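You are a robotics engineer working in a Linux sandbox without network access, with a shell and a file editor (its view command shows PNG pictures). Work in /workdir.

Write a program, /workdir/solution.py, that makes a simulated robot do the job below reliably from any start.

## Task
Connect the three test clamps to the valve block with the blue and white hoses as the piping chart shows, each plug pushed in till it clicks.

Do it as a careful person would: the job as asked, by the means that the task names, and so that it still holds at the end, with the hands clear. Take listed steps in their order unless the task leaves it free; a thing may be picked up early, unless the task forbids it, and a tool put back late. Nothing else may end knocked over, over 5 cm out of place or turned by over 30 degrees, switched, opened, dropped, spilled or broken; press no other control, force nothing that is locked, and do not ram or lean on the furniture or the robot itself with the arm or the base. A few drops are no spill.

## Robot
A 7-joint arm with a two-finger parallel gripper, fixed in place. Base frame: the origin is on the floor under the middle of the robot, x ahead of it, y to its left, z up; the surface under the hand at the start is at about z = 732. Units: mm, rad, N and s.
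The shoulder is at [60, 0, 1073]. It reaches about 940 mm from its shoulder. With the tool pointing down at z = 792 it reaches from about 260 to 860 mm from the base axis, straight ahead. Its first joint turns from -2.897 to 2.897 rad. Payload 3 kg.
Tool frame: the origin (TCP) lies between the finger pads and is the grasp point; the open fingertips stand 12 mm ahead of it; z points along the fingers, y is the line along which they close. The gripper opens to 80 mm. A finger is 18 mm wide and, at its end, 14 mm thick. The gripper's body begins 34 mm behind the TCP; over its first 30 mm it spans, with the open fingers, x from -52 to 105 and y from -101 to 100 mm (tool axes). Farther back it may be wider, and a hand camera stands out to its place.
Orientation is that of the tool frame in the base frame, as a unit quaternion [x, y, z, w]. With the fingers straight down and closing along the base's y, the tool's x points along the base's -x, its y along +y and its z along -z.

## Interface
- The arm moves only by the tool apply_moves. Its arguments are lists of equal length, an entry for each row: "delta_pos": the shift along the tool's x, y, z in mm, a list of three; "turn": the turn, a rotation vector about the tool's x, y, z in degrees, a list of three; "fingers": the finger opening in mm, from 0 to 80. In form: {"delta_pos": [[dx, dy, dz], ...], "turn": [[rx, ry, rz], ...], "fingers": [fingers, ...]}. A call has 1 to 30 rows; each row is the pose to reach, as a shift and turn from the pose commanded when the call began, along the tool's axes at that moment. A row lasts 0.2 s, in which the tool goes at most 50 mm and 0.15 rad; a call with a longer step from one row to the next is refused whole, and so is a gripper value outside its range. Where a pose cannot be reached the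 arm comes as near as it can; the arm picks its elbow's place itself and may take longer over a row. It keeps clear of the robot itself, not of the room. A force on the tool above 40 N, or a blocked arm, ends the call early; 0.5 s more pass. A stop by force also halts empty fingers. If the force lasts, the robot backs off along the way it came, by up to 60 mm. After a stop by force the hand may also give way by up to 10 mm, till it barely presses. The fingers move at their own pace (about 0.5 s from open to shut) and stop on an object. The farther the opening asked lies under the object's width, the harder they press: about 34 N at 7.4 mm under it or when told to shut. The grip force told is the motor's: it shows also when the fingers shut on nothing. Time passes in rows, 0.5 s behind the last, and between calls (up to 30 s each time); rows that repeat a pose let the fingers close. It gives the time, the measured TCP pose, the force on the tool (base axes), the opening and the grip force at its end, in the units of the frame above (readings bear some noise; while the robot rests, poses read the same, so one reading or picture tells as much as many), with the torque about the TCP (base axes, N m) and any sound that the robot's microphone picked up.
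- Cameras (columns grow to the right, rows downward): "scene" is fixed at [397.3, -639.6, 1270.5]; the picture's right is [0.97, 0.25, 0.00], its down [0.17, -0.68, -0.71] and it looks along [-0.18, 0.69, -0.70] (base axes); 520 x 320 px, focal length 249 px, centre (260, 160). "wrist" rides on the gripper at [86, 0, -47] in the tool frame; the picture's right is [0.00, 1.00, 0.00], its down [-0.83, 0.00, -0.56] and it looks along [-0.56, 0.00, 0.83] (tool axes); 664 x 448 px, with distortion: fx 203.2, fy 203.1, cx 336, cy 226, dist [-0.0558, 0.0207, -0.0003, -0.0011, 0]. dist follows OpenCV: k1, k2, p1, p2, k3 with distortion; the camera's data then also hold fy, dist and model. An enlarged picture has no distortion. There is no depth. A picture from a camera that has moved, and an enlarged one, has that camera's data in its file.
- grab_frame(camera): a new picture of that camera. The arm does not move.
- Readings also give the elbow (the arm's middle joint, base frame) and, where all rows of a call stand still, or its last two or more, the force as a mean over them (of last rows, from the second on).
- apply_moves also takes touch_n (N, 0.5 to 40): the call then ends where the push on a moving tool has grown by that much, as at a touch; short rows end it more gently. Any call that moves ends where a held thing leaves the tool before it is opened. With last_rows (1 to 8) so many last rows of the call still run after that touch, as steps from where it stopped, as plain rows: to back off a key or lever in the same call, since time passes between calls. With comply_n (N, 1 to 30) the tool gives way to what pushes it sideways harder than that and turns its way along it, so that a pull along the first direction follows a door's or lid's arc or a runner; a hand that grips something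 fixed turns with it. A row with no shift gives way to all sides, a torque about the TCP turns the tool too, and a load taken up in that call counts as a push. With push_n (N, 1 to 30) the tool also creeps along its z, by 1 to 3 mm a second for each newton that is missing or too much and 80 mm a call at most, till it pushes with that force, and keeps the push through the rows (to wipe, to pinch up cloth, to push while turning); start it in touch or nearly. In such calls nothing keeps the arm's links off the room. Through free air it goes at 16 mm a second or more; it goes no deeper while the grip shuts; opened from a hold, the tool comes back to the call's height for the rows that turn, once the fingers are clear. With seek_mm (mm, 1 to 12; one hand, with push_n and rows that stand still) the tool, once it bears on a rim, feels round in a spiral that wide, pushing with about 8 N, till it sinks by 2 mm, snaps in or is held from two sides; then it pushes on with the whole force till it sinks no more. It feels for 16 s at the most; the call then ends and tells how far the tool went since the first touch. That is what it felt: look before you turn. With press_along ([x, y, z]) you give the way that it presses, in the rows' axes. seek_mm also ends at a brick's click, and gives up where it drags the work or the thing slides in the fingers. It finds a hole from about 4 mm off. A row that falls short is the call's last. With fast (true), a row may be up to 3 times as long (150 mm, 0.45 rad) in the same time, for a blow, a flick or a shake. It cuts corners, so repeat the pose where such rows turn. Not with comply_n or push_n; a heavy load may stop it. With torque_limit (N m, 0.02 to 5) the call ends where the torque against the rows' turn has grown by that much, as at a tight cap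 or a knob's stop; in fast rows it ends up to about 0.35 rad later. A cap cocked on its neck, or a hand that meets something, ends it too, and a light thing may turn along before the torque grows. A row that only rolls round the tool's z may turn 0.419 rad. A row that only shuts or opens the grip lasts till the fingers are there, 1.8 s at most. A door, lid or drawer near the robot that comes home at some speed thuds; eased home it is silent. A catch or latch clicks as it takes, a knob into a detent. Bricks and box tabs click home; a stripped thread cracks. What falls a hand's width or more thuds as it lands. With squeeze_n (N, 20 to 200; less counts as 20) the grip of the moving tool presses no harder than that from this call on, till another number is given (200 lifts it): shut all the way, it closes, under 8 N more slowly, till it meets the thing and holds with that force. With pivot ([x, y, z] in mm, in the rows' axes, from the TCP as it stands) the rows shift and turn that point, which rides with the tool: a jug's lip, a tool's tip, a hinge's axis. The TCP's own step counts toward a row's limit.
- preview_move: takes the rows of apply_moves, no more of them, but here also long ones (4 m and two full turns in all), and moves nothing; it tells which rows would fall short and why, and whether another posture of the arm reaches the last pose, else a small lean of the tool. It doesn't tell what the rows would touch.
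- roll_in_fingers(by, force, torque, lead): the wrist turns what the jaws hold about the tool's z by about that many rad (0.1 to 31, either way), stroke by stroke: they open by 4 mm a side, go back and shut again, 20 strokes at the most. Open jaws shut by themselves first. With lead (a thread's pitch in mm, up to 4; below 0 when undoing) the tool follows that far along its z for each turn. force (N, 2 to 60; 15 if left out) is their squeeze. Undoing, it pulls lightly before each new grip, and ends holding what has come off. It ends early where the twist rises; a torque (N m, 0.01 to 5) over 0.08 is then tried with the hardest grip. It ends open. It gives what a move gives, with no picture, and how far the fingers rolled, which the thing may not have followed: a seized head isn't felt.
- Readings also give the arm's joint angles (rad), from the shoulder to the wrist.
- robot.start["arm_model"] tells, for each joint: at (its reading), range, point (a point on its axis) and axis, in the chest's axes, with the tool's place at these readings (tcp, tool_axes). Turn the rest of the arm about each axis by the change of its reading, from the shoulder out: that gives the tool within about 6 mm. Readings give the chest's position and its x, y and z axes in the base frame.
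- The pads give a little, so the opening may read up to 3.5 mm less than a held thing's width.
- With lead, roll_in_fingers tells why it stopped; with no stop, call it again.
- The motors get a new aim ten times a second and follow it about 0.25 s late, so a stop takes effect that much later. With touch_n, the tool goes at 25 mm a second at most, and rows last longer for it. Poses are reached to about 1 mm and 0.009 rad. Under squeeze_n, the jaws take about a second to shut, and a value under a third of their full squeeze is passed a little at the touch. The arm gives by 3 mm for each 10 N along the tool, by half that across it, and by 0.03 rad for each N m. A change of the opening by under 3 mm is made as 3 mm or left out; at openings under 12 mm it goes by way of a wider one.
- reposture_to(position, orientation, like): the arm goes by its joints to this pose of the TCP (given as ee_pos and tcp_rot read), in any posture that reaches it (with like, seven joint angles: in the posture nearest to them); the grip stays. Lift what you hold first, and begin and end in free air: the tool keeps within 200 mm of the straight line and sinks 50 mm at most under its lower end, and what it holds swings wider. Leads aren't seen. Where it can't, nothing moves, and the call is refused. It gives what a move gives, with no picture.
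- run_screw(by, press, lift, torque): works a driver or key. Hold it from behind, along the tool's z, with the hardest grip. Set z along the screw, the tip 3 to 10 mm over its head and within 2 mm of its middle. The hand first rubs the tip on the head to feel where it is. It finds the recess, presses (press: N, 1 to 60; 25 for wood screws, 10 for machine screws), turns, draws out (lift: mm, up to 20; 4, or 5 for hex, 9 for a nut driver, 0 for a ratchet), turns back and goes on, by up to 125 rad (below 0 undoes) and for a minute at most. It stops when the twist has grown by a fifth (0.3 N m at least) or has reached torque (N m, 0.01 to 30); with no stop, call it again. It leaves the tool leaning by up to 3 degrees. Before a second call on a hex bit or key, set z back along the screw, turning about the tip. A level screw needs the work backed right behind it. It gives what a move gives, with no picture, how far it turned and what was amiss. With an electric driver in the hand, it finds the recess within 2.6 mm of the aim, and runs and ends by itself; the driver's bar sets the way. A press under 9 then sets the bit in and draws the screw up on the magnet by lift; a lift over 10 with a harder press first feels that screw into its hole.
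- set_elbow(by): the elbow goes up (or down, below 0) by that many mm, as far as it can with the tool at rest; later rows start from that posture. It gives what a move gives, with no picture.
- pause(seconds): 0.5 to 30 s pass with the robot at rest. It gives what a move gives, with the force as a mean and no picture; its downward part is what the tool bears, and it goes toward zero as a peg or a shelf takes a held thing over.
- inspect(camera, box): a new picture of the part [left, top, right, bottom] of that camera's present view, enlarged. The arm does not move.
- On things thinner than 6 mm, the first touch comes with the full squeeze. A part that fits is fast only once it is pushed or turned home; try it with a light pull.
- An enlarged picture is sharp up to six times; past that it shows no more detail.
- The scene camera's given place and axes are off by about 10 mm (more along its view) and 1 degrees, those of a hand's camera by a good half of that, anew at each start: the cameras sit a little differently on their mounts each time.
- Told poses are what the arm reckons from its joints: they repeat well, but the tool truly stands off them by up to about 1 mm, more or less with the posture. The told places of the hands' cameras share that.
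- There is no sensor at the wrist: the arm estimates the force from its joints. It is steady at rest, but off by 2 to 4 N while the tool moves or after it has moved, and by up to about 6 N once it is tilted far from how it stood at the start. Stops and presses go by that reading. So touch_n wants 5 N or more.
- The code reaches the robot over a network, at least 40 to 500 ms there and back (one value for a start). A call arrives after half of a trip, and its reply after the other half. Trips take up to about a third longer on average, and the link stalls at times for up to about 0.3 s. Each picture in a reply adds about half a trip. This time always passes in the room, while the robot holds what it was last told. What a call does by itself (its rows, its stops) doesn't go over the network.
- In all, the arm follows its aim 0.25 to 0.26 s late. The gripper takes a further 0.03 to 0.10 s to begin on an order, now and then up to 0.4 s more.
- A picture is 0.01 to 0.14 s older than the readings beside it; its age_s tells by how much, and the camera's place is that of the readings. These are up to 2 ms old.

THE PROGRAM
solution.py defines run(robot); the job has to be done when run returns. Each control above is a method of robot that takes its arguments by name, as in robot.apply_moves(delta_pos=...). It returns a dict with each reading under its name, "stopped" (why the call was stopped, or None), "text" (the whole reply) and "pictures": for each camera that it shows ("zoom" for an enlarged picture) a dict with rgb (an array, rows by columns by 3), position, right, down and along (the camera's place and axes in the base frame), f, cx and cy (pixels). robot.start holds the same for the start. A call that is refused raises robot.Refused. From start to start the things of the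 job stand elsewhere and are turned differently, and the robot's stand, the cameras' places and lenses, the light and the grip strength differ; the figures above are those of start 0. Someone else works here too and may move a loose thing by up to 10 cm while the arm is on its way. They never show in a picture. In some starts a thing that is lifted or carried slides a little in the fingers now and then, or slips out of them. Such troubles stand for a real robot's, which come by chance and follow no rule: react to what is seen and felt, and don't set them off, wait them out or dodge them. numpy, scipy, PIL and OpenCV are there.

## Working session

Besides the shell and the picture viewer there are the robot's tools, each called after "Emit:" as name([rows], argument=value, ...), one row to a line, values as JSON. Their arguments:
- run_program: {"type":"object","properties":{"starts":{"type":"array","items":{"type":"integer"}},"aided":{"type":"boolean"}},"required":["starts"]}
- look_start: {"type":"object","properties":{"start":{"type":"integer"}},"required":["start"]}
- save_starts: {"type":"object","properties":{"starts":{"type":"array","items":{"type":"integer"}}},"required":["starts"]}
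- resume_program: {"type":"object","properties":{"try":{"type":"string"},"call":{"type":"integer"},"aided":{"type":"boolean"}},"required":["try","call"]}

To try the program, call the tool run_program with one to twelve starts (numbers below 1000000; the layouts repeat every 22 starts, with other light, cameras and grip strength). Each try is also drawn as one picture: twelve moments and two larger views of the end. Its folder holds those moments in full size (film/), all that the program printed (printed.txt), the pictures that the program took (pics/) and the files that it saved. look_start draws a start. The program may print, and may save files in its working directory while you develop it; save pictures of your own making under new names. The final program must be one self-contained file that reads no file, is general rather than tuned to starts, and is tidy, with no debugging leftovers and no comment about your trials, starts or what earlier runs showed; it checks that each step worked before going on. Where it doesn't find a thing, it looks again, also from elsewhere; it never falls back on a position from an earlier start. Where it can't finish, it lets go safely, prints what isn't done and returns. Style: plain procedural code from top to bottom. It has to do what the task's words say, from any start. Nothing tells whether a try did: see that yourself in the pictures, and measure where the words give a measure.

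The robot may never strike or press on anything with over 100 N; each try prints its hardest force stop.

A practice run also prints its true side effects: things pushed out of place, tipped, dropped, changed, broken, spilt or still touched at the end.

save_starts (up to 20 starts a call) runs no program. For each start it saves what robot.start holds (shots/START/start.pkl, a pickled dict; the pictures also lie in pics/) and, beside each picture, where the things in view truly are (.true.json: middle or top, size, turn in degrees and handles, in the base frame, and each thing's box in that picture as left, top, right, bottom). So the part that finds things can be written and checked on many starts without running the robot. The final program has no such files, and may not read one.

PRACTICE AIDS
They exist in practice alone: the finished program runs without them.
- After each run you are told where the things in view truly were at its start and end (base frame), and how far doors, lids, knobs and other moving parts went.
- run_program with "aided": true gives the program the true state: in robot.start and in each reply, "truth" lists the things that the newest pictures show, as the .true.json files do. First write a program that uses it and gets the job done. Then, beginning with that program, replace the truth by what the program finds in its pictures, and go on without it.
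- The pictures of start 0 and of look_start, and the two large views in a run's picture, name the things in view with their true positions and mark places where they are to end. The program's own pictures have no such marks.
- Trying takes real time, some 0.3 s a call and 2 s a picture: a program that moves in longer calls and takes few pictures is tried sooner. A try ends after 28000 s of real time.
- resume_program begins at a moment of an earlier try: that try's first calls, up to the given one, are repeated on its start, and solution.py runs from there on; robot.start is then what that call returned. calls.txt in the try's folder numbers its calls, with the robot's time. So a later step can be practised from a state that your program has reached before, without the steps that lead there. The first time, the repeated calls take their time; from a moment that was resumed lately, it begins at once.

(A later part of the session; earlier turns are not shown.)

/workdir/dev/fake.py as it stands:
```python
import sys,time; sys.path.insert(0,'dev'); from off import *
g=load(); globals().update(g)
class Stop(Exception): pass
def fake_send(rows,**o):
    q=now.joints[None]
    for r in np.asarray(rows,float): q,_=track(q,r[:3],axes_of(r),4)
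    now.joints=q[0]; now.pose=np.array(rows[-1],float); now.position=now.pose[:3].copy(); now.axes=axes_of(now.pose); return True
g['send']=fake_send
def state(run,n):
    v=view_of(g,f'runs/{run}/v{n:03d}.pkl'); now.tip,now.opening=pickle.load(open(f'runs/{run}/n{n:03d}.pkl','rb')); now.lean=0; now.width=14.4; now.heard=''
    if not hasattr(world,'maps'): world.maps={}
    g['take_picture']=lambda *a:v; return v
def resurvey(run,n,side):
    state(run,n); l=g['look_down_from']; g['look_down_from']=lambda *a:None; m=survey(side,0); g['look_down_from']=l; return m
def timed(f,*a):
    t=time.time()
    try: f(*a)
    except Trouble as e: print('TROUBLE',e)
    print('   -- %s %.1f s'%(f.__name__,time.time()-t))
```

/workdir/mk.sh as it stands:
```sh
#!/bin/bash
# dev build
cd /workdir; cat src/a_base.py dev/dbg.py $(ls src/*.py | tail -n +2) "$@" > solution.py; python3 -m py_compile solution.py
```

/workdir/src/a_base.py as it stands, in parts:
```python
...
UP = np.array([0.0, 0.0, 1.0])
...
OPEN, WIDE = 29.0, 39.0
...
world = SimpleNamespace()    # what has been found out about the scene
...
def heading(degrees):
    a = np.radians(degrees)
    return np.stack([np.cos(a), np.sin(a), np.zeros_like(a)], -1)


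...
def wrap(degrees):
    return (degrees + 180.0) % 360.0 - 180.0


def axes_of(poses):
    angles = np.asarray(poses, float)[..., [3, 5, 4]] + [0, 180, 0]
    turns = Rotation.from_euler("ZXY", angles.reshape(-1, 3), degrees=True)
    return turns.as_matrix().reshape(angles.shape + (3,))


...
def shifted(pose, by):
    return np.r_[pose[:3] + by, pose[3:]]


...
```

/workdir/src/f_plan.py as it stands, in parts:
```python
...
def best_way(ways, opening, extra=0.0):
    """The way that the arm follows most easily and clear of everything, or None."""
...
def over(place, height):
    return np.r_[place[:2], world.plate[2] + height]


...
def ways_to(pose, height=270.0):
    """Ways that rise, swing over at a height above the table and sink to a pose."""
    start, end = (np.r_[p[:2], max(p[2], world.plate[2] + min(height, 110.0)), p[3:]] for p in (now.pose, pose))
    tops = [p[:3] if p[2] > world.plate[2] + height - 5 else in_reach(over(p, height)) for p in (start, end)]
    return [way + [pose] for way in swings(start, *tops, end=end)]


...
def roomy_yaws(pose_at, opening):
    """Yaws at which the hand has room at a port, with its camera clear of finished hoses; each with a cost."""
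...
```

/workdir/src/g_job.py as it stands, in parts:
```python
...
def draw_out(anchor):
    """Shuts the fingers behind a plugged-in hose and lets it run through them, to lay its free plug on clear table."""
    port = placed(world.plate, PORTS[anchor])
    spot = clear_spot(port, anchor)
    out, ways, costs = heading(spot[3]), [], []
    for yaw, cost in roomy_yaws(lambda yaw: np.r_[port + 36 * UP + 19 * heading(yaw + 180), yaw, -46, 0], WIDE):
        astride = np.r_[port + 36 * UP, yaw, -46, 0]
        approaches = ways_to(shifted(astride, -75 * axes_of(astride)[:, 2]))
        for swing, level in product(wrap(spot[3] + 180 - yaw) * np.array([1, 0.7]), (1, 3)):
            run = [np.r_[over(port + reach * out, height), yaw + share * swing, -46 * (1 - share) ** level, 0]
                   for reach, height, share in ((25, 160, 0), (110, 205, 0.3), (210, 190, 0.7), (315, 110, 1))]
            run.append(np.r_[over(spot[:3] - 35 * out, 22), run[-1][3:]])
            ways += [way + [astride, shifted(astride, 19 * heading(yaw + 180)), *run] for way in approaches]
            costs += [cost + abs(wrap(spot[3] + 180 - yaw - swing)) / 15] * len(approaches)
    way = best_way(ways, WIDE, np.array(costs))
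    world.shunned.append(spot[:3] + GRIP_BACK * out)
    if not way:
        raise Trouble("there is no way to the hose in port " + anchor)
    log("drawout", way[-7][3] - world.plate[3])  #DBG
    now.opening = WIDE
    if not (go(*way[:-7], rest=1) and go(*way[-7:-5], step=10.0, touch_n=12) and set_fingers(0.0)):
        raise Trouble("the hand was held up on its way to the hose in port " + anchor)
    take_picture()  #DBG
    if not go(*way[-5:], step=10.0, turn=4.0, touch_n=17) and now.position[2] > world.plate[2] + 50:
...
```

```bash
cd /workdir; cat src/d_hose.py src/d_tip.py; cat dev/resume.py; cat dev/lc.py
```

```text
# ---------------------------------------------------------------- hoses and plugs

def ramp(x, low, high):
    return np.clip((x - low) / (high - low), 0, 1)


def colour_maps(view, origin, size, scale):
    """A flat map at the height of a lying plug's axis: how brassy, blue, white and unlike the table each spot is."""
    flat, places = top_view(view, origin, 0.0, size, scale)
    shown = ndimage.binary_erosion(flat.sum(-1) > 0, iterations=2) & ~hidden_by_chart(view.told_place, places)
    warmth = np.log((flat[..., 0] + 6) / (flat[..., 2] + 6)) - world.table_warmth
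    light = np.log(flat.mean(-1) + 6)
    wood = (shown & (np.abs(warmth) < 0.09)).astype(np.float32)
    around = [cv2.blur(m, (int(50 * scale),) * 2) for m in (light * wood, wood)]
    lighter = light - (around[0] + 1e-3 * np.median(light[shown])) / (around[1] + 1e-3)
    x, y, _ = np.moveaxis(seen_from(world.plate, places), -1, 0)
    off_plate = (np.abs(x + 26) > 140) | (np.abs(y) > 187)
    white = ramp(-warmth, 0.08, 0.2) * ramp(-warmth, 0.8, 0.55) * ramp(lighter, -0.1, 0.12) * (0.4 + 0.6 * off_plate)
    layers = dict(brass=ramp(warmth, 0.15, 0.55), blue=ramp(-warmth, 0.6, 1.2), white=white,
                  thing=ramp(np.abs(warmth), 0.07, 0.22))
    return SimpleNamespace(origin=places[0, 0], scale=scale, places=places, shown=shown, flat=flat,
                           **{name: (layer * shown).astype(np.float32) for name, layer in layers.items()})


def value_at(maps, layer, points):
    cells = (np.asarray(points)[..., :2] - maps.origin[:2]) * maps.scale
    return ndimage.map_coordinates(getattr(maps, layer), np.moveaxis(cells, -1, 0), order=1)


def plug_scores(maps, tips, yaws):
    """How well a plug with its tip at each place, pointing each way, explains a map; also how blue its collar is."""
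    def mean(layer, back, side):
        back, side = (v.ravel()[:, None] for v in np.meshgrid(back, side))
        spots = tips[:, None] - back * heading(yaws)[:, None] + side * heading(yaws + 90)[:, None]
        return value_at(maps, layer, spots).mean(1)

    nose, body = np.linspace(1, NOSE - 2, 6), np.linspace(NOSE + 2, BARREL - 1, 8)
    score = mean("brass", nose, (-2.2, 0, 2.2)) - 0.5 * mean("brass", nose, (-4.6, 4.6))
    score += 0.4 * (mean("brass", (0.8,), (-1.5, 0, 1.5)) - mean("brass", (-0.8, -2), (-1.5, 0, 1.5)))
    score += mean("thing", body, (-5, -2, 2, 5)) - mean("brass", body, (-3, 0, 3)) - 0.6 * mean("thing", body, (-10.5, 10.5))
    blue, white = ((mean(c, (BARREL + 1.5, BARREL + 3.5), (-4, 0, 4)) + mean(c, COLLAR + np.array([2, 5, 8]), (-1, 1))) / 2
                   for c in ("blue", "white"))
    return score + np.maximum(blue, white), blue


def fit_plug(maps, tip, yaw, stages):
    """Shifts and turns a plug on ever finer grids till it fits a map best."""
    for reach, swing in stages:
        x, y, a = (v.ravel() for v in np.meshgrid(*[np.linspace(-1, 1, 7)] * 3))
        tips, yaws = tip + reach * np.c_[x, y, 0 * x], yaw + swing * a
        scores, blueness = plug_scores(maps, tips, yaws)
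        best = scores.argmax()
        tip, yaw = tips[best], yaws[best]
    return SimpleNamespace(tip=tip, yaw=wrap(yaw), score=scores[best], colour="blue" if blueness[best] > 0.35 else "white")


def plugs_in(maps):
    found, yaws = [], np.arange(0, 360, 6.0)
    for centre, area, points in blobs(maps.brass > 0.25, maps.places, maps.scale):
        if 6 < area < 600:
            for spot in points[::max(1, len(points) // 6)] if area > 130 else [centre]:
                tips = spot + (NOSE / 2 - 0.5) * heading(yaws)
                best = plug_scores(maps, tips, yaws)[0].argmax()
                found.append(fit_plug(maps, tips[best], yaws[best], ((3, 9), (1, 3))))
    plugs = []
    for plug in sorted(found, key=lambda p: -p.score):
        if plug.score > 1.6 and all(np.linalg.norm(plug.tip - other.tip) > 11 for other in plugs):
            plugs.append(plug)
    return plugs


def back_from_tip(plug, distance):
    return plug.tip - np.multiply.outer(distance, heading(plug.yaw))


def trace_hose(maps, plug, plugs):
    """Follows a hose from a plug by a beam search: its middle line, and the plug at its other end or None."""
    others = [other for other in plugs if other is not plug and other.colour == plug.colour]
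    lines, yaws, scores = back_from_tip(plug, COLLAR)[None, None], np.array([plug.yaw + 180]), np.zeros(1)
    turns, step = np.array([0, -5, 5, -11, 11, -18, 18, -27, 27.0]), 5.0
    best = -np.inf, lines[0], None
    for count in range(1, int(HOSE_LENGTH / step) + 6):
        parents = np.repeat(np.arange(len(lines)), len(turns))
        turned = np.tile(turns, len(lines))
        yaws = yaws[parents] + turned
        spots, aside = lines[parents, -1] + step * heading(yaws), 5.5 * heading(yaws + 90)
        sides = value_at(maps, plug.colour, spots + aside) + value_at(maps, plug.colour, spots - aside)
        gain = value_at(maps, plug.colour, spots) - 0.25 * sides - 0.25 - (turned / 32) ** 2
        again = np.linalg.norm(lines[parents, :-6] - spots[:, None], axis=2).min(1, initial=99) < 3
        scores = scores[parents] + gain - again
        order = np.argsort(-scores)
        cells = np.round(np.c_[spots[:, :2] / 2.5, yaws / 12][order])
        kept = order[np.sort(np.unique(cells, axis=0, return_index=True)[1])[:120]]
        lines, yaws, scores = np.concatenate([lines[parents[kept]], spots[kept, None]], 1), yaws[kept], scores[kept]
        if scores[0] > best[0]:
            best = scores[0], lines[0], None
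        for other in others if count * step > HOSE_LENGTH - 80 else []:
            arrived = (np.linalg.norm(lines[:, -1] - back_from_tip(other, COLLAR), axis=1) < 5) & (np.abs(wrap(yaws - other.yaw)) < 40)
            if arrived.any() and scores[arrived].max() + 8 > best[0]:
                best = scores[arrived].max() + 8, lines[arrived][0], other
    return best[1:]


def first_cover(maps, plug):
    """How far from a plug's tip another hose first lies across it or its hose; infinite where none does."""
    own = np.r_[back_from_tip(plug, np.arange(0, COLLAR, 5.0)), plug.line]
    own = ndimage.zoom(own, (3, 1), order=1)
    first = np.inf
    for other in maps.plugs:
        if other is not plug and other is not plug.mate and other.mate is not plug:
            gaps = np.linalg.norm(own[:, None] - ndimage.zoom(other.line, (3, 1), order=1), axis=2).min(1)
            stretches, count = ndimage.label(gaps < 4)
            for (k,) in ndimage.minimum_position(gaps, stretches, range(1, count + 1)) if count else []:
                if gaps[k] < 2.5 and (value_at(maps, "blue", own[k:k + 1])[0] > 0.4) == (other.colour == "blue"):
                    first = min(first, k * 5 / 3)
    return first


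def brass_in(view):
    rgb = cv2.GaussianBlur(view.rgb.astype(np.float32), (0, 0), 1.0)
    return np.log((rgb[..., 0] + 8) / (rgb[..., 2] + 8)) - world.table_warmth


def tip_in(view, guess):
    """The held plug's tip in the tool's axes, from the outline of its brass nose, and how clear that outline is."""
    brass = ramp(brass_in(view), 0.1, 0.9)
    outline = [((-back, side * 3.08), (0, side)) for back in (2.5, 3.5, 4.5, 5.5, 8.5, 9.5, 10.5, 11.5) for side in (-1, 1)]
    outline += [((0, side), (1, 0)) for side in np.linspace(-1.8, 1.8, 8)]
    edge, normal = np.moveaxis(np.array(outline) @ PLUG_AXES[:2], 1, 0)

    def contrast(tips, gap):
        pixels = [project(view, now.position + (tips[:, None] + edge + way * gap * normal) @ now.axes.T) - 0.5 for way in (-1, 1)]
        inner, outer = (ndimage.map_coordinates(brass, [p[..., 1], p[..., 0]], order=1) for p in pixels)
        return (inner - outer).mean(1)

    tip = guess
    for reach, counts, gap in (((16, 4, 0), (33, 9, 1), 1.2), ((1.5, 1, 12), (11, 9, 13), 0.5), ((0.4, 0.3, 2), (9, 7, 17), 0.3)):
        tips = tip + corners(*[np.linspace(-r, r, n) for r, n in zip(reach, counts)]) @ PLUG_AXES
        tip = tips[contrast(tips, gap).argmax()]
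    return tip, contrast(tip[None], 0.8)[0]


def lean_in(view, tip):
    """By how many degrees the held plug leans towards the camera: leaning away, its hexagon hides more of the nose.

    Gives None where glare hides the end of the nose."""
    backs = np.arange(8, 19, 0.1)
    pixels = project(view, now.position + (tip + corners(-backs, np.linspace(-2, 2, 5), (0,)) @ PLUG_AXES) @ now.axes.T) - 0.5
    if (ndimage.map_coordinates(view.rgb[..., 2], pixels.T[::-1], order=1) > 235).mean() > 0.12:
        return None
    brass = ndimage.map_coordinates(ramp(brass_in(view), 0.0, 0.7), pixels.T[::-1], order=1).reshape(-1, 5).mean(1)
    return np.degrees((backs[np.cumsum(brass - 0.5).argmax()] - NOSE_SHOWN) / PLUG_RADIUS)
"""resume.py run picture 'code' -> solution.py that takes up that run's state; prints the call number"""
import sys,pickle,base64,os,subprocess,re,zlib
run,n,code=sys.argv[1],int(sys.argv[2]),sys.argv[3]
v,w,pose,pos,axes,q=pickle.load(open(f'runs/{run}/v{n:03d}.pkl','rb')); w.pop('maps',None)
f=f'runs/{run}/n{n:03d}.pkl'; tip,opening=pickle.load(open(f,'rb')) if os.path.exists(f) else (None,29.)
lens=pickle.load(open(f'runs/{run}/v001.pkl','rb')); lv=lens[0]; shape=lv.pop('rgb').shape
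lv['told_place'],lv['told_axes']=(lv['told_place']-lens[3])@lens[4],lens[4].T@lv['told_axes']
blob=base64.b64encode(pickle.dumps((w,pose,tip,opening,lv,shape))).decode()
open('/tmp/tail.py','w').write(f'''
_run=run
def run(robot):
    import base64
    w,pose,tip,opening,lv,shape=pickle.loads(base64.b64decode("{blob}"))
    vars(world).update(w); world.lens=SimpleNamespace(rgb=np.zeros(shape),**lv); world.maps={{}}
    now.robot,now.opening,now.heard,now.tip,now.pose=robot,opening,"",tip,pose
    now.lean=0.; now.popped=False; note(robot.pause(seconds=0.5)); now.pose=pose
'''+''.join('    '+l+'\n' for l in code.split('\n')))
subprocess.run(['./mk.sh','/tmp/tail.py'])
calls=[l for l in open(f'runs/{run}/calls.txt') if 'inspect' in l or 'grab_frame' in l]; print(calls[n-1])
"""very compact log: lc.py run_start [from to]"""
import sys,re
f=sys.argv[1]; a=int(sys.argv[2]) if len(sys.argv)>2 else 0; b=int(sys.argv[3]) if len(sys.argv)>3 else 9999
n=0; t=''; steps=[]; cur=None
for l in open(f'runs/{f}/log.txt'):
    l=re.sub(r'\s+',' ',l.rstrip()); l=re.sub(r'(\.\d)\d+',r'\1',l)
    if l.startswith('picture'): n=int(l.split()[1]); continue
    if l.startswith('====='): cur=[n,f'#{n+1} t{t[:-2]} '+l[6:].replace('None','-')+':']; steps.append(cur); continue
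    if l.startswith('send'): t=l.split()[3]
    if cur is None: continue
    w=l.split()
    if l.startswith('send'):
        m=re.search(r'(passed its limit at \d+|blocked \([^)]*\)|left the tool|pop|thud|crack)',l)
        if m: cur.append(f'!!{m.group(1)}@#{n}')
    elif l.startswith('took'): cur.append(f'took({w[2]},{w[4]})')
    elif l.startswith('held'): cur.append(f'#{n}[{w[1]} {w[3]}{w[4]} L{w[6]}'+(f' c{w[8]}' if float(w[8])<.6 else '')+']')
    elif l.startswith('depth'): cur.append('d'+w[1]+('S' if 'snap' in l else '')+(('m'+l.split('moved ')[1].replace(' ','',1) if 'moved' in l else '')))
    elif l.startswith('aside'): cur.append(f'aside#{n}')
    elif l.startswith('HOOKED'): cur.append(f'HOOK#{n}')
    elif l.startswith('TROUBLE'): cur.append('=> '+l[8:])
    elif l.startswith('check'): cur.append(l)
last=None
for s in steps:
    if a<=s[0]+1<=b:
        line=' '.join(s[1:]); key=line.split('=>')[-1] if '=>' in line else None
        if key and key==last and 'no way' in key: print('.',end=''); continue
        last=key; print(line)
```

```bash
cd /workdir; python3 - <<'E'
import re
p='src/g_job.py'; s=open(p).read()
old=s[s.index("    for yaw, cost in roomy_yaws(lambda yaw: np.r_[port + 36 * UP + 19"):s.index("    way = best_way(ways, WIDE, np.array(costs))\n    world.shunned.append(spot")]
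new='''    for above in (36.0, 44.0):
        for yaw, cost in roomy_yaws(lambda yaw: np.r_[port + above * UP + 19 * heading(yaw + 180), yaw, -46, 0], WIDE):
            astride = np.r_[port + above * UP, yaw, -46, 0]
            approaches = ways_to(shifted(astride, -75 * axes_of(astride)[:, 2]))
            for swing, level in product(wrap(spot[3] + 180 - yaw) * np.array([1, 0.7]), (1, 3)):
                run = [np.r_[over(port + reach * out, height), yaw + share * swing, -46 * (1 - share) ** level, 0]
                       for reach, height, share in ((25, 160, 0), (110, 205, 0.3), (210, 190, 0.7), (315, 110, 1))]
                run.append(np.r_[over(spot[:3] - 35 * out, 22), run[-1][3:]])
                ways += [way + [astride, shifted(astride, 19 * heading(yaw + 180)), *run] for way in approaches]
                costs += [cost + above / 3 + abs(wrap(spot[3] + 180 - yaw - swing)) / 15] * len(approaches)
'''
s=s.replace(old,new); open(p,'w').write(s)
E
./mk.sh; cat > dev/t18.py <<'E'
exec(open('dev/fake.py').read())
_l=g['log']; g['log']=lambda *a: None if a[0] in('  plug','  rate') else _l(*a)
resurvey('027_start8',76,-1); timed(draw_out,'Z IN')
resurvey('027_start5',47,1); timed(draw_out,'X IN')
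resurvey('027_start5',22,1); timed(draw_out,'1B')
E
python3 dev/t18.py 2>&1 | cut -c1-250
```

```text
spot [-130.  -380.    16.3] 0.5015507551584387
yaws [[265.0, 8.3, 0.3], [170.0, 9.1, 3.3], [280.0, 5.0, 4.8], [185.0, 4.9, 6.4]]
yaws [[255.0, 9.3, 0.0], [240.0, 9.1, 0.5], [270.0, 13.6, 0.5], [285.0, 9.3, 1.0], [300.0, 9.1, 1.5], [185.0, 10.0, 2.3], [170.0, 12.6, 3.3]]
way 292 of 864 cost 20.6 step 0.31 margin 0.54 ends [-0.25  0.67 -0.37  2.15  0.59  0.42  0.74]
drawout 255.0
   -- draw_out 2.0 s
spot [ 70.  310.   16.3] 0.5203855878096549
yaws [[170.0, 9.1, 3.3], [185.0, 4.9, 6.4]]
yaws [[185.0, 10.0, 2.3], [170.0, 12.6, 3.3], [240.0, 9.1, 4.6], [295.0, 9.1, 6.3], [255.0, 4.3, 10.2], [310.0, 3.1, 13.8]]
way 294 of 576 cost 27.5 step 0.28 margin 0.25 ends [ 1.23  0.69 -0.41  2.13  0.63  0.44 -0.68]
drawout 295.0
   -- draw_out 1.8 s
spot [120.  320.   16.3] 0.5047450445521978
yaws [[265.0, 5.4, 5.8], [165.0, 8.1, 8.0], [180.0, 5.5, 10.8], [195.0, 3.2, 13.4]]
yaws [[255.0, 9.3, 0.0], [270.0, 11.3, 1.6], [240.0, 9.1, 1.9], [285.0, 9.3, 2.6], [300.0, 9.1, 3.1], [185.0, 10.0, 7.3], [170.0, 12.6, 7.8]]
way 243 of 816 cost 20.8 step 0.40 margin 0.26 ends [ 1.23  0.81 -0.51  1.94  0.7   0.57 -1.11]
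drawout 255.0
   -- draw_out 2.2 s
```

Emit:
run_program(starts=[0,5,8,7])

```text
start 0: the program ran to its end; ended at 1103 s after 439 calls; force stops 1, the hardest at 54 N; side effects: none; picture: runs/030_start0/film.png
truly, at the start (base frame, mm): blue test hose middle [443.0, 248.0, 724.0]; blue hose plug middle [557.0, 248.0, 728.0], turned 170.0 degrees; blue hose plug middle [549.0, 207.0, 728.0], turned 170.0 degrees; blue test hose middle [443.0, 411.0, 725.0]; blue hose plug middle [542.0, 467.0, 728.0], turned -162.0 degrees; blue hose plug middle [554.0, 429.0, 729.0], turned -62.0 degrees; blue test hose middle [706.0, -250.0, 729.0]; blue hose plug middle [807.0, -201.0, 728.0], turned 162.0 degrees; blue hose plug middle [793.0, -241.0, 728.0], turned 156.0 degrees; white test hose middle [575.0, 394.0, 724.0]; white hose plug middle [677.0, 344.0, 728.0], turned 144.0 degrees; white hose plug middle [652.0, 310.0, 728.0], turned 144.0 degrees; white test hose middle [579.0, -260.0, 724.0]; white hose plug middle [688.0, -227.0, 728.0], turned -172.0 degrees; white hose plug middle [692.0, -268.0, 728.0], turned -176.0 degrees; white test hose middle [641.0, -385.0, 724.0]
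truly, at the end (base frame, mm): blue test hose middle [582.0, 108.0, 855.0]; blue hose plug middle [488.0, 142.0, 794.0], turned 175.0 degrees; blue hose plug middle [622.0, 24.0, 783.0], turned -175.0 degrees; blue test hose middle [573.0, 20.0, 800.0]; blue hose plug middle [622.0, 124.0, 783.0], turned 86.0 degrees; blue hose plug middle [488.0, 24.0, 794.0], turned -99.0 degrees; blue test hose middle [523.0, -130.0, 783.0]; blue hose plug middle [488.0, -94.0, 794.0], turned -141.0 degrees; blue hose plug middle [622.0, -76.0, 783.0], turned -44.0 degrees; white test hose middle [580.0, -28.0, 820.0]; white hose plug middle [622.0, 76.0, 783.0], turned -115.0 degrees; white hose plug middle [488.0, -24.0, 795.0], turned -73.0 degrees; white test hose middle [559.0, -167.0, 887.0]; white hose plug middle [622.0, -124.0, 783.0], turned 147.0 degrees; white hose plug middle [488.0, -142.0, 795.0], turned -130.0 degrees; white test hose middle [575.0, 52.0, 863.0]
3A to Z OUT: the hose could not be moved aside; trying again
3A to Z OUT: the plug was held up or lost on its way; trying again
3A to Z OUT: the hose could not be moved aside; trying again
3A to Z OUT: the plug was held up or lost on its way; trying again
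the hand is caught in a hose
3A to Z OUT: the hand was held up on its way; trying again
All six hoses are connected.

start 5: the program ran to its end; ended at 1487 s after 571 calls; force stops 2, the hardest at 40 N; side effects: none; picture: runs/030_start5/film.png
truly, at the start (base frame, mm): blue test hose middle [523.0, 298.0, 724.0]; blue hose plug middle [577.0, 259.0, 728.0], turned -161.0 degrees; blue hose plug middle [587.0, 218.0, 728.0], turned -168.0 degrees; blue test hose middle [362.0, 516.0, 724.0]; blue hose plug middle [468.0, 557.0, 728.0], turned -170.0 degrees; blue hose plug middle [475.0, 515.0, 728.0], turned -171.0 degrees; blue test hose middle [344.0, -205.0, 724.0]; blue hose plug middle [457.0, -208.0, 728.0], turned 168.0 degrees; blue hose plug middle [449.0, -249.0, 728.0], turned 168.0 degrees; white test hose middle [471.0, 469.0, 724.0]; white hose plug middle [587.0, 451.0, 728.0], turned 142.0 degrees; white hose plug middle [561.0, 418.0, 728.0], turned 141.0 degrees; white test hose middle [474.0, -103.0, 724.0]; white hose plug middle [583.0, -76.0, 728.0], turned 152.0 degrees; white hose plug middle [562.0, -112.0, 728.0], turned 148.0 degrees; white test hose middle [326.0, -391.0, 724.0]
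truly, at the end (base frame, mm): blue test hose middle [441.0, 232.0, 810.0]; blue hose plug middle [338.0, 242.0, 794.0], turned -70.0 degrees; blue hose plug middle [472.0, 124.0, 784.0], turned -56.0 degrees; blue test hose middle [393.0, 201.0, 809.0]; blue hose plug middle [472.0, 224.0, 783.0], turned -100.0 degrees; blue hose plug middle [338.0, 124.0, 795.0], turned -100.0 degrees; blue test hose middle [427.0, -50.0, 800.0]; blue hose plug middle [472.0, 24.0, 783.0], turned -23.0 degrees; blue hose plug middle [338.0, 6.0, 794.0], turned -42.0 degrees; white test hose middle [392.0, 154.0, 789.0]; white hose plug middle [338.0, 76.0, 794.0], turned 129.0 degrees; white hose plug middle [472.0, 176.0, 783.0], turned -114.0 degrees; white test hose middle [372.0, -84.0, 807.0]; white hose plug middle [472.0, -24.0, 783.0], turned -46.0 degrees; white hose plug middle [338.0, -42.0, 794.0], turned -30.0 degrees; white test hose middle [439.0, 169.0, 874.0]
1B to Y IN: the hose in port 1B did not run freely; trying again
2B to X IN: the hose in port X IN did not run freely; trying again
2B to X IN: the hose in port X IN did not run freely; trying again
1A to Y OUT: the hose in port 1A did not run freely; trying again
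1A to Y OUT: the plug is not where it was seen; trying again
3B to Z IN: the plug was taken badly; trying again
All six hoses are connected.

start 8: the program ran to its end; ended at 1128 s after 392 calls; force stops 0; side effects: none; picture: runs/030_start8/film.png
truly, at the start (base frame, mm): blue test hose middle [584.0, 231.0, 724.0]; blue hose plug middle [696.0, 247.0, 728.0], turned 177.0 degrees; blue hose plug middle [694.0, 205.0, 728.0], turned 177.0 degrees; blue test hose middle [626.0, 410.0, 724.0]; blue hose plug middle [734.0, 442.0, 728.0], turned -174.0 degrees; blue hose plug middle [739.0, 401.0, 728.0], turned -174.0 degrees; blue test hose middle [611.0, -312.0, 726.0]; blue hose plug middle [720.0, -288.0, 728.0], turned 2.0 degrees; blue hose plug middle [725.0, -329.0, 728.0], turned -179.0 degrees; white test hose middle [564.0, 318.0, 724.0]; white hose plug middle [676.0, 345.0, 728.0], turned -175.0 degrees; white hose plug middle [674.0, 308.0, 728.0], turned -177.0 degrees; white test hose middle [622.0, -259.0, 726.0]; white hose plug middle [721.0, -202.0, 728.0], turned -161.0 degrees; white hose plug middle [734.0, -242.0, 728.0], turned -157.0 degrees; white test hose middle [713.0, -456.0, 724.0]
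truly, at the end (base frame, mm): blue test hose middle [630.0, 106.0, 869.0]; blue hose plug middle [538.0, 142.0, 794.0], turned -125.0 degrees; blue hose plug middle [672.0, 24.0, 783.0], turned -115.0 degrees; blue test hose middle [576.0, 124.0, 807.0]; blue hose plug middle [538.0, 24.0, 794.0], turned -70.0 degrees; blue hose plug middle [672.0, 124.0, 783.0], turned -114.0 degrees; blue test hose middle [615.0, -55.0, 888.0]; blue hose plug middle [672.0, -76.0, 783.0], turned -30.0 degrees; blue hose plug middle [538.0, -94.0, 794.0], turned -156.0 degrees; white test hose middle [594.0, 67.0, 871.0]; white hose plug middle [672.0, 76.0, 783.0], turned -113.0 degrees; white hose plug middle [538.0, -24.0, 794.0], turned -131.0 degrees; white test hose middle [615.0, -107.0, 869.0]; white hose plug middle [672.0, -124.0, 784.0], turned -89.0 degrees; white hose plug middle [538.0, -142.0, 794.0], turned 37.0 degrees; white test hose middle [607.0, 60.0, 884.0]
1B to Y IN: the plug does not sit well in the fingers; trying again
All six hoses are connected.

start 7: the program ran to its end; ended at 3450 s after 1117 calls; force stops 4, the hardest at 60 N; side effects: none; picture: runs/030_start7/film.png
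truly, at the start (base frame, mm): blue test hose middle [212.0, 630.0, 732.0]; blue hose plug middle [319.0, 652.0, 728.0], turned -166.0 degrees; blue hose plug middle [326.0, 610.0, 728.0], turned -168.0 degrees; blue test hose middle [-103.0, 735.0, 724.0]; blue hose plug middle [-13.0, 805.0, 728.0], turned -153.0 degrees; blue hose plug middle [6.0, 768.0, 728.0], turned -153.0 degrees; blue test hose middle [502.0, 322.0, 724.0]; blue hose plug middle [545.0, 430.0, 728.0], turned -139.0 degrees; blue hose plug middle [573.0, 399.0, 728.0], turned -139.0 degrees; white test hose middle [135.0, 600.0, 724.0]; white hose plug middle [172.0, 707.0, 728.0], turned -120.0 degrees; white hose plug middle [208.0, 686.0, 728.0], turned -121.0 degrees; white test hose middle [355.0, 199.0, 724.0]; white hose plug middle [437.0, 282.0, 728.0], turned -170.0 degrees; white hose plug middle [447.0, 241.0, 728.0], turned -167.0 degrees; white test hose middle [610.0, 194.0, 724.0]
truly, at the end (base frame, mm): blue test hose middle [227.0, 553.0, 821.0]; blue hose plug middle [317.0, 492.0, 783.0], turned 112.0 degrees; blue test hose middle [194.0, 493.0, 813.0]; blue hose plug middle [222.0, 398.0, 794.0], turned -24.0 degrees; blue test hose middle [366.0, 230.0, 795.0]; blue hose plug middle [462.0, 314.0, 730.0], turned 169.0 degrees; blue hose plug middle [306.0, 313.0, 794.0], turned -78.0 degrees; white test hose middle [269.0, 483.0, 846.0]; white hose plug middle [351.0, 458.0, 783.0], turned 33.0 degrees; white hose plug middle [172.0, 447.0, 794.0], turned -133.0 degrees; white test hose middle [355.0, 199.0, 724.0]; white hose plug middle [437.0, 282.0, 728.0], turned -163.0 degrees; white hose plug middle [448.0, 241.0, 728.0], turned -166.0 degrees; white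 test hose middle [276.0, 446.0, 856.0]; white hose plug middle [256.0, 364.0, 794.0], turned -173.0 degrees
2B to X IN: the hose in port X IN did not run freely; trying again
2B to X IN: the hose in port X IN did not run freely; trying again
2B to X IN: the hose in port X IN did not run freely; trying again
2B to X IN: the hose in port X IN did not run freely; trying again
2B to X IN: the hose in port X IN did not run freely; trying again
2B to X IN: the hose in port X IN did not run freely; trying again
1B to Y IN: the hose in port 1B did not run freely; trying again
1B to Y IN: the hose in port 1B did not run freely; trying again
1B to Y IN: the hose could not be moved aside; trying again
1B to Y IN: the hose could not be moved aside; trying again
1B to Y IN: the hose could not be moved aside; trying again
1B to Y IN: the hose could not be moved aside; trying again
1B to Y IN: the hose in port 1B did not run freely; trying again
1B to Y IN: the hose in port 1B did not run freely; trying again
1B to Y IN: the hand was held up on its way; trying again
1B to Y IN: the free plug of the hose in port 1B cannot be taken; trying again
1B to Y IN: the hand was held up on its way; trying again
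1B to Y IN: the free plug of the hose in port 1B cannot be taken; trying again
2A to X OUT: the hose in port X OUT did not run freely; trying again
2A to X OUT: the plug was taken badly; trying again
3A to Z OUT: the free plug of the hose in port Z OUT cannot be taken; trying again
3A to Z OUT: the free plug of the hose in port Z OUT cannot be taken; trying again
3A to Z OUT: the free plug of the hose in port Z OUT cannot be taken; trying again
3A to Z OUT: the free plug of the hose in port Z OUT cannot be taken; trying again
3A to Z OUT: the free plug of the hose in port Z OUT cannot be taken; trying again
3A to Z OUT: the free plug of the hose in port Z OUT cannot be taken; trying again
Not connected: 3A to Z OUT, 3B to Z IN
```

```bash
cd /workdir; cp -r src /tmp/src_030; for s in 0 5 8; do echo "--- $s"; python3 dev/lc.py 030_start$s | cut -c1-330; done
```

```text
--- 0
#7 t20 1A Y OUT blue -: aside#7 took(0.1,14.4) #11[37.9 -1.4(-8.4) L1.7] #12[39.1 -7.6(-7.6) L1.4] d4.3 d9.7 d14.4S
#13 t91 1A Y OUT blue 1A: aside#13 took(-1.7,15.2) #17[36.3 0.9(-6.6) L3.1] #18[37.9 -5.6(-5.6) L5.0] d3.4 d11.1 d14.8S
#19 t179 1B Y IN white -: took(-2.1,14.4) #22[39.2 -2.5(-6.2) L-0.4] #23[40.3 -6.7(-6.7) L-0.7] d3.8 d9.8 d10.5 d14.4S HOOK#23 HOOK#23
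#24 t238 1B Y IN white 1B: took(-2.1,14.8) #27[39.1 -1.2(-6.2) L0.3] #28[41.0 -8.2(-6.2) L2.1] d0.8 d9.8m[-0.60.0] d10.3 d14.9S
#29 t303 X OUT 2A blue -: aside#29 took(-0.1,14.4) #33[38.0 -1.5(-8.2) L0.0] #34[38.8 -7.5(-7.5) L-0.0] d3.6 d8.9 d9.5 d14.7S
#35 t380 X OUT 2A blue X OUT: took(0.1,14.4) #38[38.7 -4.4(-8.4) L1.0] #39[39.2 -4.8(-8.8) L-44.4 c0.1] #40[39.3 -9.1(-8.8) L-0.0] d1.1 d8.7m[1.20.2] d9.8 d10.6 d14.8S
#41 t456 X IN 2B white -: took(0.1,14.4) #45[37.7 -4.4(-8.4) L0.3] #46[38.9 -10.8(-8.8) L3.6] d4.7 d10.1 d10.6 d15.3S HOOK#46
#47 t523 X IN 2B white X IN: took(-2.2,14.4) #50[39.7 -0.1(-6.1) L1.7] #51[40.2 -5.7(-5.7) L0.7] d0.1 d7.7m[0.5 -0.4] d8.8 d9.5 d14.4S HOOK#51 HOOK#51
#52 t608 Z OUT 3A blue -: took(0.0,14.4) #55[38.7 -4.3(-8.3) L1.0] #56[39.8 -7.7(-8.7) L-2.1] d0.7 d10.0m[3.7 -1.3 ] d10.7 d15.3S
#57 t670 Z OUT 3A blue Z OUT: aside#57 => the hose could not be moved aside
#58 t698 Z OUT 3A blue Z OUT: took(1.7,14.8) #61[36.9 -14.0(-10.0) L-14.1] !!left the tool@#61 => the plug was held up or lost on its way
#62 t726 Z OUT 3A blue Z OUT: aside#62 => the hose could not be moved aside
#63 t751 Z OUT 3A blue Z OUT: took(1.2,14.4) #66[42.7 -9.8(-9.5) L-16.2] => the plug was held up or lost on its way HOOK#66 HOOK#66 HOOK#66 HOOK#66 HOOK#66 HOOK#66 HOOK#66 HOOK#66 =>  the hand is caught in a hose
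#67 t819 Z OUT 3A blue Z OUT: !!passed its limit at 54@#66 => the hand was held up on its way
#67 t846 Z OUT 3A blue Z OUT: took(-0.5,14.4) #70[37.8 -1.8(-7.8) L-0.4] #71[39.9 -9.4(-7.4) L0.7] d5.2 d9.9 d10.8 d14.8S
#72 t902 Z IN 3B white -: aside#72 took(0.1,14.4) #76[39.0 -4.4(-8.4) L-0.4] #77[40.3 -7.1(-8.8) L-1.4] d0.4 d9.0m[1.4 -0.2] d10.1 d11.4 d16.1S
#78 t983 Z IN 3B white Z IN: took(0.0,14.4) #84[38.0 -4.6(-8.3) L1.7] #85[39.6 -8.8(-8.8) L0.7] d2.7 d9.9 d10.6 d14.7S check []
--- 5
#7 t20 1A Y OUT blue -: took(-0.6,14.4) #10[37.9 -2.7(-7.7) L-3.3] #11[40.2 -9.7(-7.7) L-1.4] d1.1 d9.7m[-0.10.9] d10.6 d15.0S
#12 t76 1A Y OUT blue 1A: took(0.1,14.4) #15[39.0 -2.2(-8.4) L0.0] #16[40.4 -7.9(-7.9) L-4.3] d4.3 d13.8S
#17 t135 1B Y IN white -: took(-1.2,14.7) #20[38.1 -3.4(-7.1) L-2.6] #21[41.2 -14.1(-7.6) L-38.0] #22[40.5 -9.6(-7.6) L-2.1] d4.6 d10.6 d15.4S
#23 t190 1B Y IN white 1B: => the hose in port 1B did not run freely HOOK#24
#25 t231 1B Y IN white 1B: !!thud@#24 aside#25 took(-0.3,14.4) #32[37.3 -1.5(-8.0) L0.0] #33[38.9 -7.7(-7.4) L-3.6] d6.3 d9.9 d14.0S
#34 t382 X OUT 2A blue -: aside#34 took(0.6,14.4) #38[37.2 -4.2(-8.9) L-2.6] #39[38.7 -11.3(-9.0) L-2.1] d4.8 d10.7 d15.2S HOOK#39 HOOK#39 HOOK#39 HOOK#39 HOOK#39 HOOK#39
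#40 t490 X OUT 2A blue X OUT: took(0.0,14.4) #43[37.4 -2.1(-8.3) L0.0] #44[39.3 -9.8(-7.8) L-1.4] d4.7 d10.7 d14.9S
#45 t556 X IN 2B white -: took(0.4,14.4) #49[36.2 -3.5(-8.7) L0.0] #50[38.5 -10.9(-8.6) L-2.1] d4.1 d10.6 d14.9S
#51 t618 X IN 2B white X IN: => the hose in port X IN did not run freely HOOK#53 HOOK#53 HOOK#53 HOOK#53 HOOK#53
#54 t683 X IN 2B white X IN: => the hose in port X IN did not run freely HOOK#56 HOOK#56 HOOK#56 HOOK#56 !!pop@#56 check ['2B', '3A', '3B', 'Y OUT', 'Z IN', 'Z OUT']
#60 t753 1A Y OUT blue 1A: => the hose in port 1A did not run freely !!pop@#62 HOOK#62 check ['1A', '2B', '3A', '3B', 'Y OUT', 'Z IN', 'Z OUT']
#66 t807 1A Y OUT blue -: aside#66 !!thud@#66 !!passed its limit at 40@#66 took(-0.4,14.4) #70[38.5 -2.7(-7.9) L-4.0] #71[40.2 -9.8(-7.8) L-3.6] d6.0 d10.2 d10.9 d14.8S
#72 t884 1A Y OUT blue 1A: => the plug is not where it was seen
#74 t903 1A Y OUT blue 1A: aside#74 took(0.5,14.4) #78[37.1 -3.1(-8.8) L0.0] #79[39.2 -7.0(-8.5) L-5.0] d1.6 d8.4m[1.9 -0.8 ] d10.9 d13.9 #80[38.0 -9.7(-7.7) L-5.7] d4.0 d9.8 d10.3 d13.4S
#81 t1022 X IN 2B white X IN: took(-0.2,14.7) #88[38.3 -1.9(-8.1) L0.0] #89[39.2 -7.9(-7.6) L-0.7] d4.5 d10.0 d14.5S
#90 t1141 Z OUT 3A blue -: took(2.0,14.4) #93[39.6 -4.6(-10.3) L0.0] #94[41.7 -12.3(-10.0) L-2.9] d4.9 d11.1 d14.7S
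#95 t1197 Z OUT 3A blue Z OUT: took(-0.5,14.4) #101[38.9 -2.6(-7.8) L-4.0] #102[40.9 -8.0(-7.7) L-4.3] d4.4 d9.8 d10.9 d15.1S
#103 t1311 Z IN 3B white -: aside#103 !!passed its limit at 40@#103 took(-0.5,14.4) #107[37.7 -2.3(-7.8) L-4.7] #108[39.8 -7.6(-7.6) L-5.0] d2.3 d8.3m[1.7 -1.3] d10.4 d14.2S
#109 t1381 Z IN 3B white Z IN: took(-0.4,14.4) #112[44.2 0.1(-7.9) L-1.9] => the plug was taken badly
#113 t1411 Z IN 3B white Z IN: took(-0.6,14.4) #116[40.2 0.0(-7.7) L-0.4] #117[41.7 -6.6(-6.6) L-0.0] d3.9 d8.8 d9.0 d12.9 d15.0S check []
--- 8
#7 t26 1A Y OUT blue -: took(0.3,14.4) #10[37.7 -4.6(-8.6) L0.3] #11[38.7 -13.0(-9.0) L5.0] d4.6 d9.7 d11.3 d16.1S
#12 t87 1A Y OUT blue 1A: aside#12 took(0.3,14.5) #16[38.1 -3.3(-8.6) L-1.2] #17[39.4 -8.5(-8.5) L-0.7] d1.0 d9.5m[1.1 -0.0] d10.3 d11.1 d15.5S
#18 t184 1B Y IN white -: aside#18 aside#19 took(0.7,14.4) #23[38.4 -3.5(-9.0) L1.7] #24[39.3 -10.8(-8.8) L2.9] d0.7 d8.4m[-2.40.1] d8.9 d9.5 d15.9S
#25 t312 1B Y IN white 1B: took(-0.0,14.4) #28[42.3 -1.5(-8.3) L-3.3] #29[42.1 -21.3(-7.6) L-26.5] #30[42.1 -21.1(-7.6) L-24.4] => the plug does not sit well in the fingers
#31 t394 1B Y IN white 1B: took(0.4,14.4) #34[37.5 -2.9(-8.7) L0.3] #35[38.8 -9.1(-8.4) L2.1] d4.3 d10.0 d14.9S
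#36 t456 X OUT 2A blue -: aside#36 took(-0.6,14.5) #40[38.2 -2.2(-7.7) L-0.4] #41[39.4 -9.5(-7.5) L3.6] d2.9 d9.4 d9.9 d14.7S
#42 t552 X OUT 2A blue X OUT: took(-0.0,14.4) #45[38.3 -4.3(-8.3) L1.7] #46[38.9 -7.7(-8.7) L0.7] d3.5 d8.7 d9.4 d15.5S
#47 t628 X IN 2B white -: took(-0.0,14.5) #51[38.2 -3.8(-8.3) L0.0] #52[39.2 -10.5(-8.5) L2.9] d2.8 d10.1 d11.1 d16.2S
#53 t695 X IN 2B white X IN: took(-0.4,14.6) #56[37.1 -3.9(-7.9) L3.1] #57[38.1 -9.0(-8.3) L1.4] d3.8 d10.1 d14.8S
#58 t765 Z OUT 3A blue -: took(0.8,14.5) #61[37.9 -4.1(-9.1) L0.0] #62[38.3 -11.1(-9.1) L2.1] d6.7 d9.3 d10.4 d14.4S
#63 t825 Z OUT 3A blue Z OUT: aside#63 took(2.4,14.2) #67[37.3 -6.7(-10.7) L2.4] #68[38.7 -11.1(-11.1) L2.1] d4.4 d9.3 d10.4 d15.4S
#69 t912 Z IN 3B white -: aside#69 took(2.8,14.0) #73[38.2 -5.6(-11.1) L0.0] #74[38.8 -12.9(-10.9) L1.4] d4.7 d9.5 d10.4 d15.4S
#75 t995 Z IN 3B white Z IN: !!thud@#77 took(2.0,14.2) #81[38.6 -5.8(-10.3) L1.0] #82[40.0 -12.5(-10.5) L3.6] d4.4 d9.3 d10.1 d15.6S check []
```

```bash
cd /workdir; python3 dev/lc.py 030_start7 | cut -c1-260; cat dev/f.sh; grep -c drawout runs/030*/log.txt
```

```text
#7 t22 1A Y OUT blue -: took(-0.2,14.5) #10[37.6 -2.8(-8.1) L-3.3] #11[39.8 -8.5(-8.0) L-1.4] d5.6 d10.4 d10.9 d15.1S
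#12 t72 1A Y OUT blue 1A: took(-0.0,14.5) #19[37.9 -3.8(-8.3) L-1.2] #20[39.3 -8.5(-8.5) L-2.9] d5.5 d9.7 d14.1S
#21 t184 1B Y IN white -: took(0.7,14.3) #24[38.8 -3.2(-9.0) L-2.6] #25[40.7 -8.7(-8.7) L-2.9] d4.7 d9.4 d10.1 d16.3S
#26 t242 1B Y IN white 1B: took(1.4,14.3) #29[38.3 -3.2(-9.7) L-1.9] #30[40.0 -9.3(-9.1) L-1.4] d4.3 d10.5 d15.2S
#31 t301 X OUT 2A blue -: aside#31 took(-0.8,14.6) #35[38.9 -2.2(-7.5) L-1.9] #36[40.5 -11.4(-7.4) L-0.0] d0.9 d9.3m[-2.8-0.0] d9.9 d14.6S
#37 t379 X OUT 2A blue X OUT: took(0.5,14.5) #40[39.6 1.2(-8.8) L8.1] #41[41.0 -2.3(-6.3) L5.0] d3.5 d7.7 d7.7 d11.8 d15.3S
#42 t456 X IN 2B white -: took(-0.8,14.6) #46[37.9 -1.5(-7.5) L-4.0] #47[39.2 -3.1(-7.1) L-44.4 c0.4] #48[39.9 -7.3(-7.1) L-2.9] d3.3 d10.1 d14.6S
#49 t520 X IN 2B white X IN: => the hose in port X IN did not run freely HOOK#51 HOOK#51 HOOK#51
#52 t574 X IN 2B white X IN: => the hose in port X IN did not run freely HOOK#53 HOOK#53
#54 t621 X IN 2B white X IN: => the hose in port X IN did not run freely HOOK#55 HOOK#55 HOOK#55 HOOK#55
#56 t677 X IN 2B white X IN: => the hose in port X IN did not run freely HOOK#57 HOOK#57
#58 t729 X IN 2B white X IN: => the hose in port X IN did not run freely HOOK#59 HOOK#59
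#60 t775 X IN 2B white X IN: !!pop@#62 => the hose in port X IN did not run freely HOOK#62 check ['2B', '3A', '3B', 'Y IN', 'Z IN', 'Z OUT']
#66 t830 1B Y IN white 1B: => the hose in port 1B did not run freely HOOK#68
#69 t873 1B Y IN white 1B: => the hose in port 1B did not run freely HOOK#70 HOOK#70 !!pop@#70 HOOK#70 check ['1B', '2B', '3A', '3B', 'Y IN', 'Z IN', 'Z OUT']
#74 t934 1B Y IN white -: aside#74 !!passed its limit at 60@#74 => the hose could not be moved aside
#75 t958 1B Y IN white -: aside#75 !!passed its limit at 58@#75 => the hose could not be moved aside
#76 t981 1B Y IN white -: aside#76 => the hose could not be moved aside
#77 t1010 1B Y IN white -: aside#77 !!passed its limit at 44@#77 => the hose could not be moved aside check ['1B', '2B', '3A', '3B', 'X IN', 'Y IN', 'Z IN', 'Z OUT']
#81 t1054 1B Y IN white -: aside#81 took(1.9,14.5) #85[37.5 -4.2(-10.2) L0.0] #86[39.0 -11.8(-9.8) L0.7] d4.6 d10.7 d14.4S
#87 t1127 1B Y IN white 1B: => the hose in port 1B did not run freely HOOK#89 HOOK#89 HOOK#89 HOOK#89 !!pop@#89 HOOK#89 HOOK#89 HOOK#89 check ['2A', '2B', '3A', '3B', 'X IN', 'Y IN', 'Z IN', 'Z OUT']
#93 t1217 1B Y IN white 1B: => the hose in port 1B did not run freely HOOK#94
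#95 t1262 1B Y IN white 1B: !!passed its limit at 59@#94 => the hand was held up on its way
#95 t1269 1B Y IN white 1B: !!thud@#98 !!thud@#101 => the free plug of the hose in port 1B cannot be taken
#105 t1421 1B Y IN white 1B: !!thud@#104 aside#105 !!left the tool@#105 => the hand was held up on its way
#106 t1468 1B Y IN white 1B: !!pop@#107 aside#109 !!thud@#109 => the free plug of the hose in port 1B cannot be taken check ['1B', '2A', '2B', '3A', '3B', 'X IN', 'Y IN', 'Z IN', 'Z OUT']
#119 t1656 1B Y IN white -: took(-0.9,14.6) #122[39.1 -1.1(-7.4) L-2.6] #123[41.6 -10.9(-6.9) L2.1] d1.1 d9.1m[-3.2-0.2] d9.5 d10.6 d15.3S
#124 t1712 1B Y IN white 1B: aside#124 took(-0.0,15.0) #128[36.2 -1.8(-8.3) L0.0] #129[38.1 -7.7(-7.7) L2.1] d4.2 d10.6 d14.0S
#130 t1812 X OUT 2A blue X OUT: => the hose in port X OUT did not run freely
#133 t1853 X OUT 2A blue X OUT: !!thud@#132 took(-0.3,17.0) #136[30.1 6.0(-8.0) L31.1] => the plug was taken badly
#137 t1883 X OUT 2A blue X OUT: took(0.2,14.5) #140[38.7 -4.5(-8.5) L0.0] #141[39.7 -6.9(-8.9) L-4.3] d0.6 d8.9m[1.3 -0.0] d9.2 d10.0 d16.0S
#142 t1953 X IN 2B white -: aside#142 took(0.3,14.5) #146[37.3 -2.6(-8.6) L-0.4] #147[39.3 -10.2(-8.2) L1.4] d5.4 d9.7 d10.6 d14.7S
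#148 t2026 X IN 2B white X IN: aside#148 took(-0.4,15.1) #152[37.1 0.1(-7.9) L-0.4] #153[38.1 -4.7(-6.7) L-1.4] d0.0 d7.2m[0.90.7] d8.4 d9.3 d14.3S
#154 t2135 Z OUT 3A blue -: took(-0.0,14.6) #157[38.4 -2.3(-8.3) L-3.3] #158[40.1 -6.6(-7.9) L-3.6] d3.4 d8.9 d9.8 d14.6S
#159 t2196 Z OUT 3A blue Z OUT: !!thud@#162 => the free plug of the hose in port Z OUT cannot be taken
#169 t2361 Z OUT 3A blue Z OUT: => the free plug of the hose in port Z OUT cannot be taken
#181 t2578 Z OUT 3A blue Z OUT: => the free plug of the hose in port Z OUT cannot be taken
#193 t2793 Z OUT 3A blue Z OUT: => the free plug of the hose in port Z OUT cannot be taken
#205 t3012 Z OUT 3A blue Z OUT: => the free plug of the hose in port Z OUT cannot be taken
#217 t3228 Z OUT 3A blue Z OUT: => the free plug of the hose in port Z OUT cannot be taken
python3 dev/lg.py $1 $2 $3 f | grep -v "^ rate\|^ plug\|^way\|^yaws" | sed 's/q \[[^]]*\]//; s/stopped in row [0-9]*: the force on the tool//; s/; the commanded.*//; s/\(\.[0-9]\)[0-9]/\1/g; s/ changed by as much as was asked/TOUCH/' | cut -c1-${4:-150}
runs/030_start0/log.txt:1
runs/030_start5/log.txt:7
runs/030_start7/log.txt:41
runs/030_start8/log.txt:1
```

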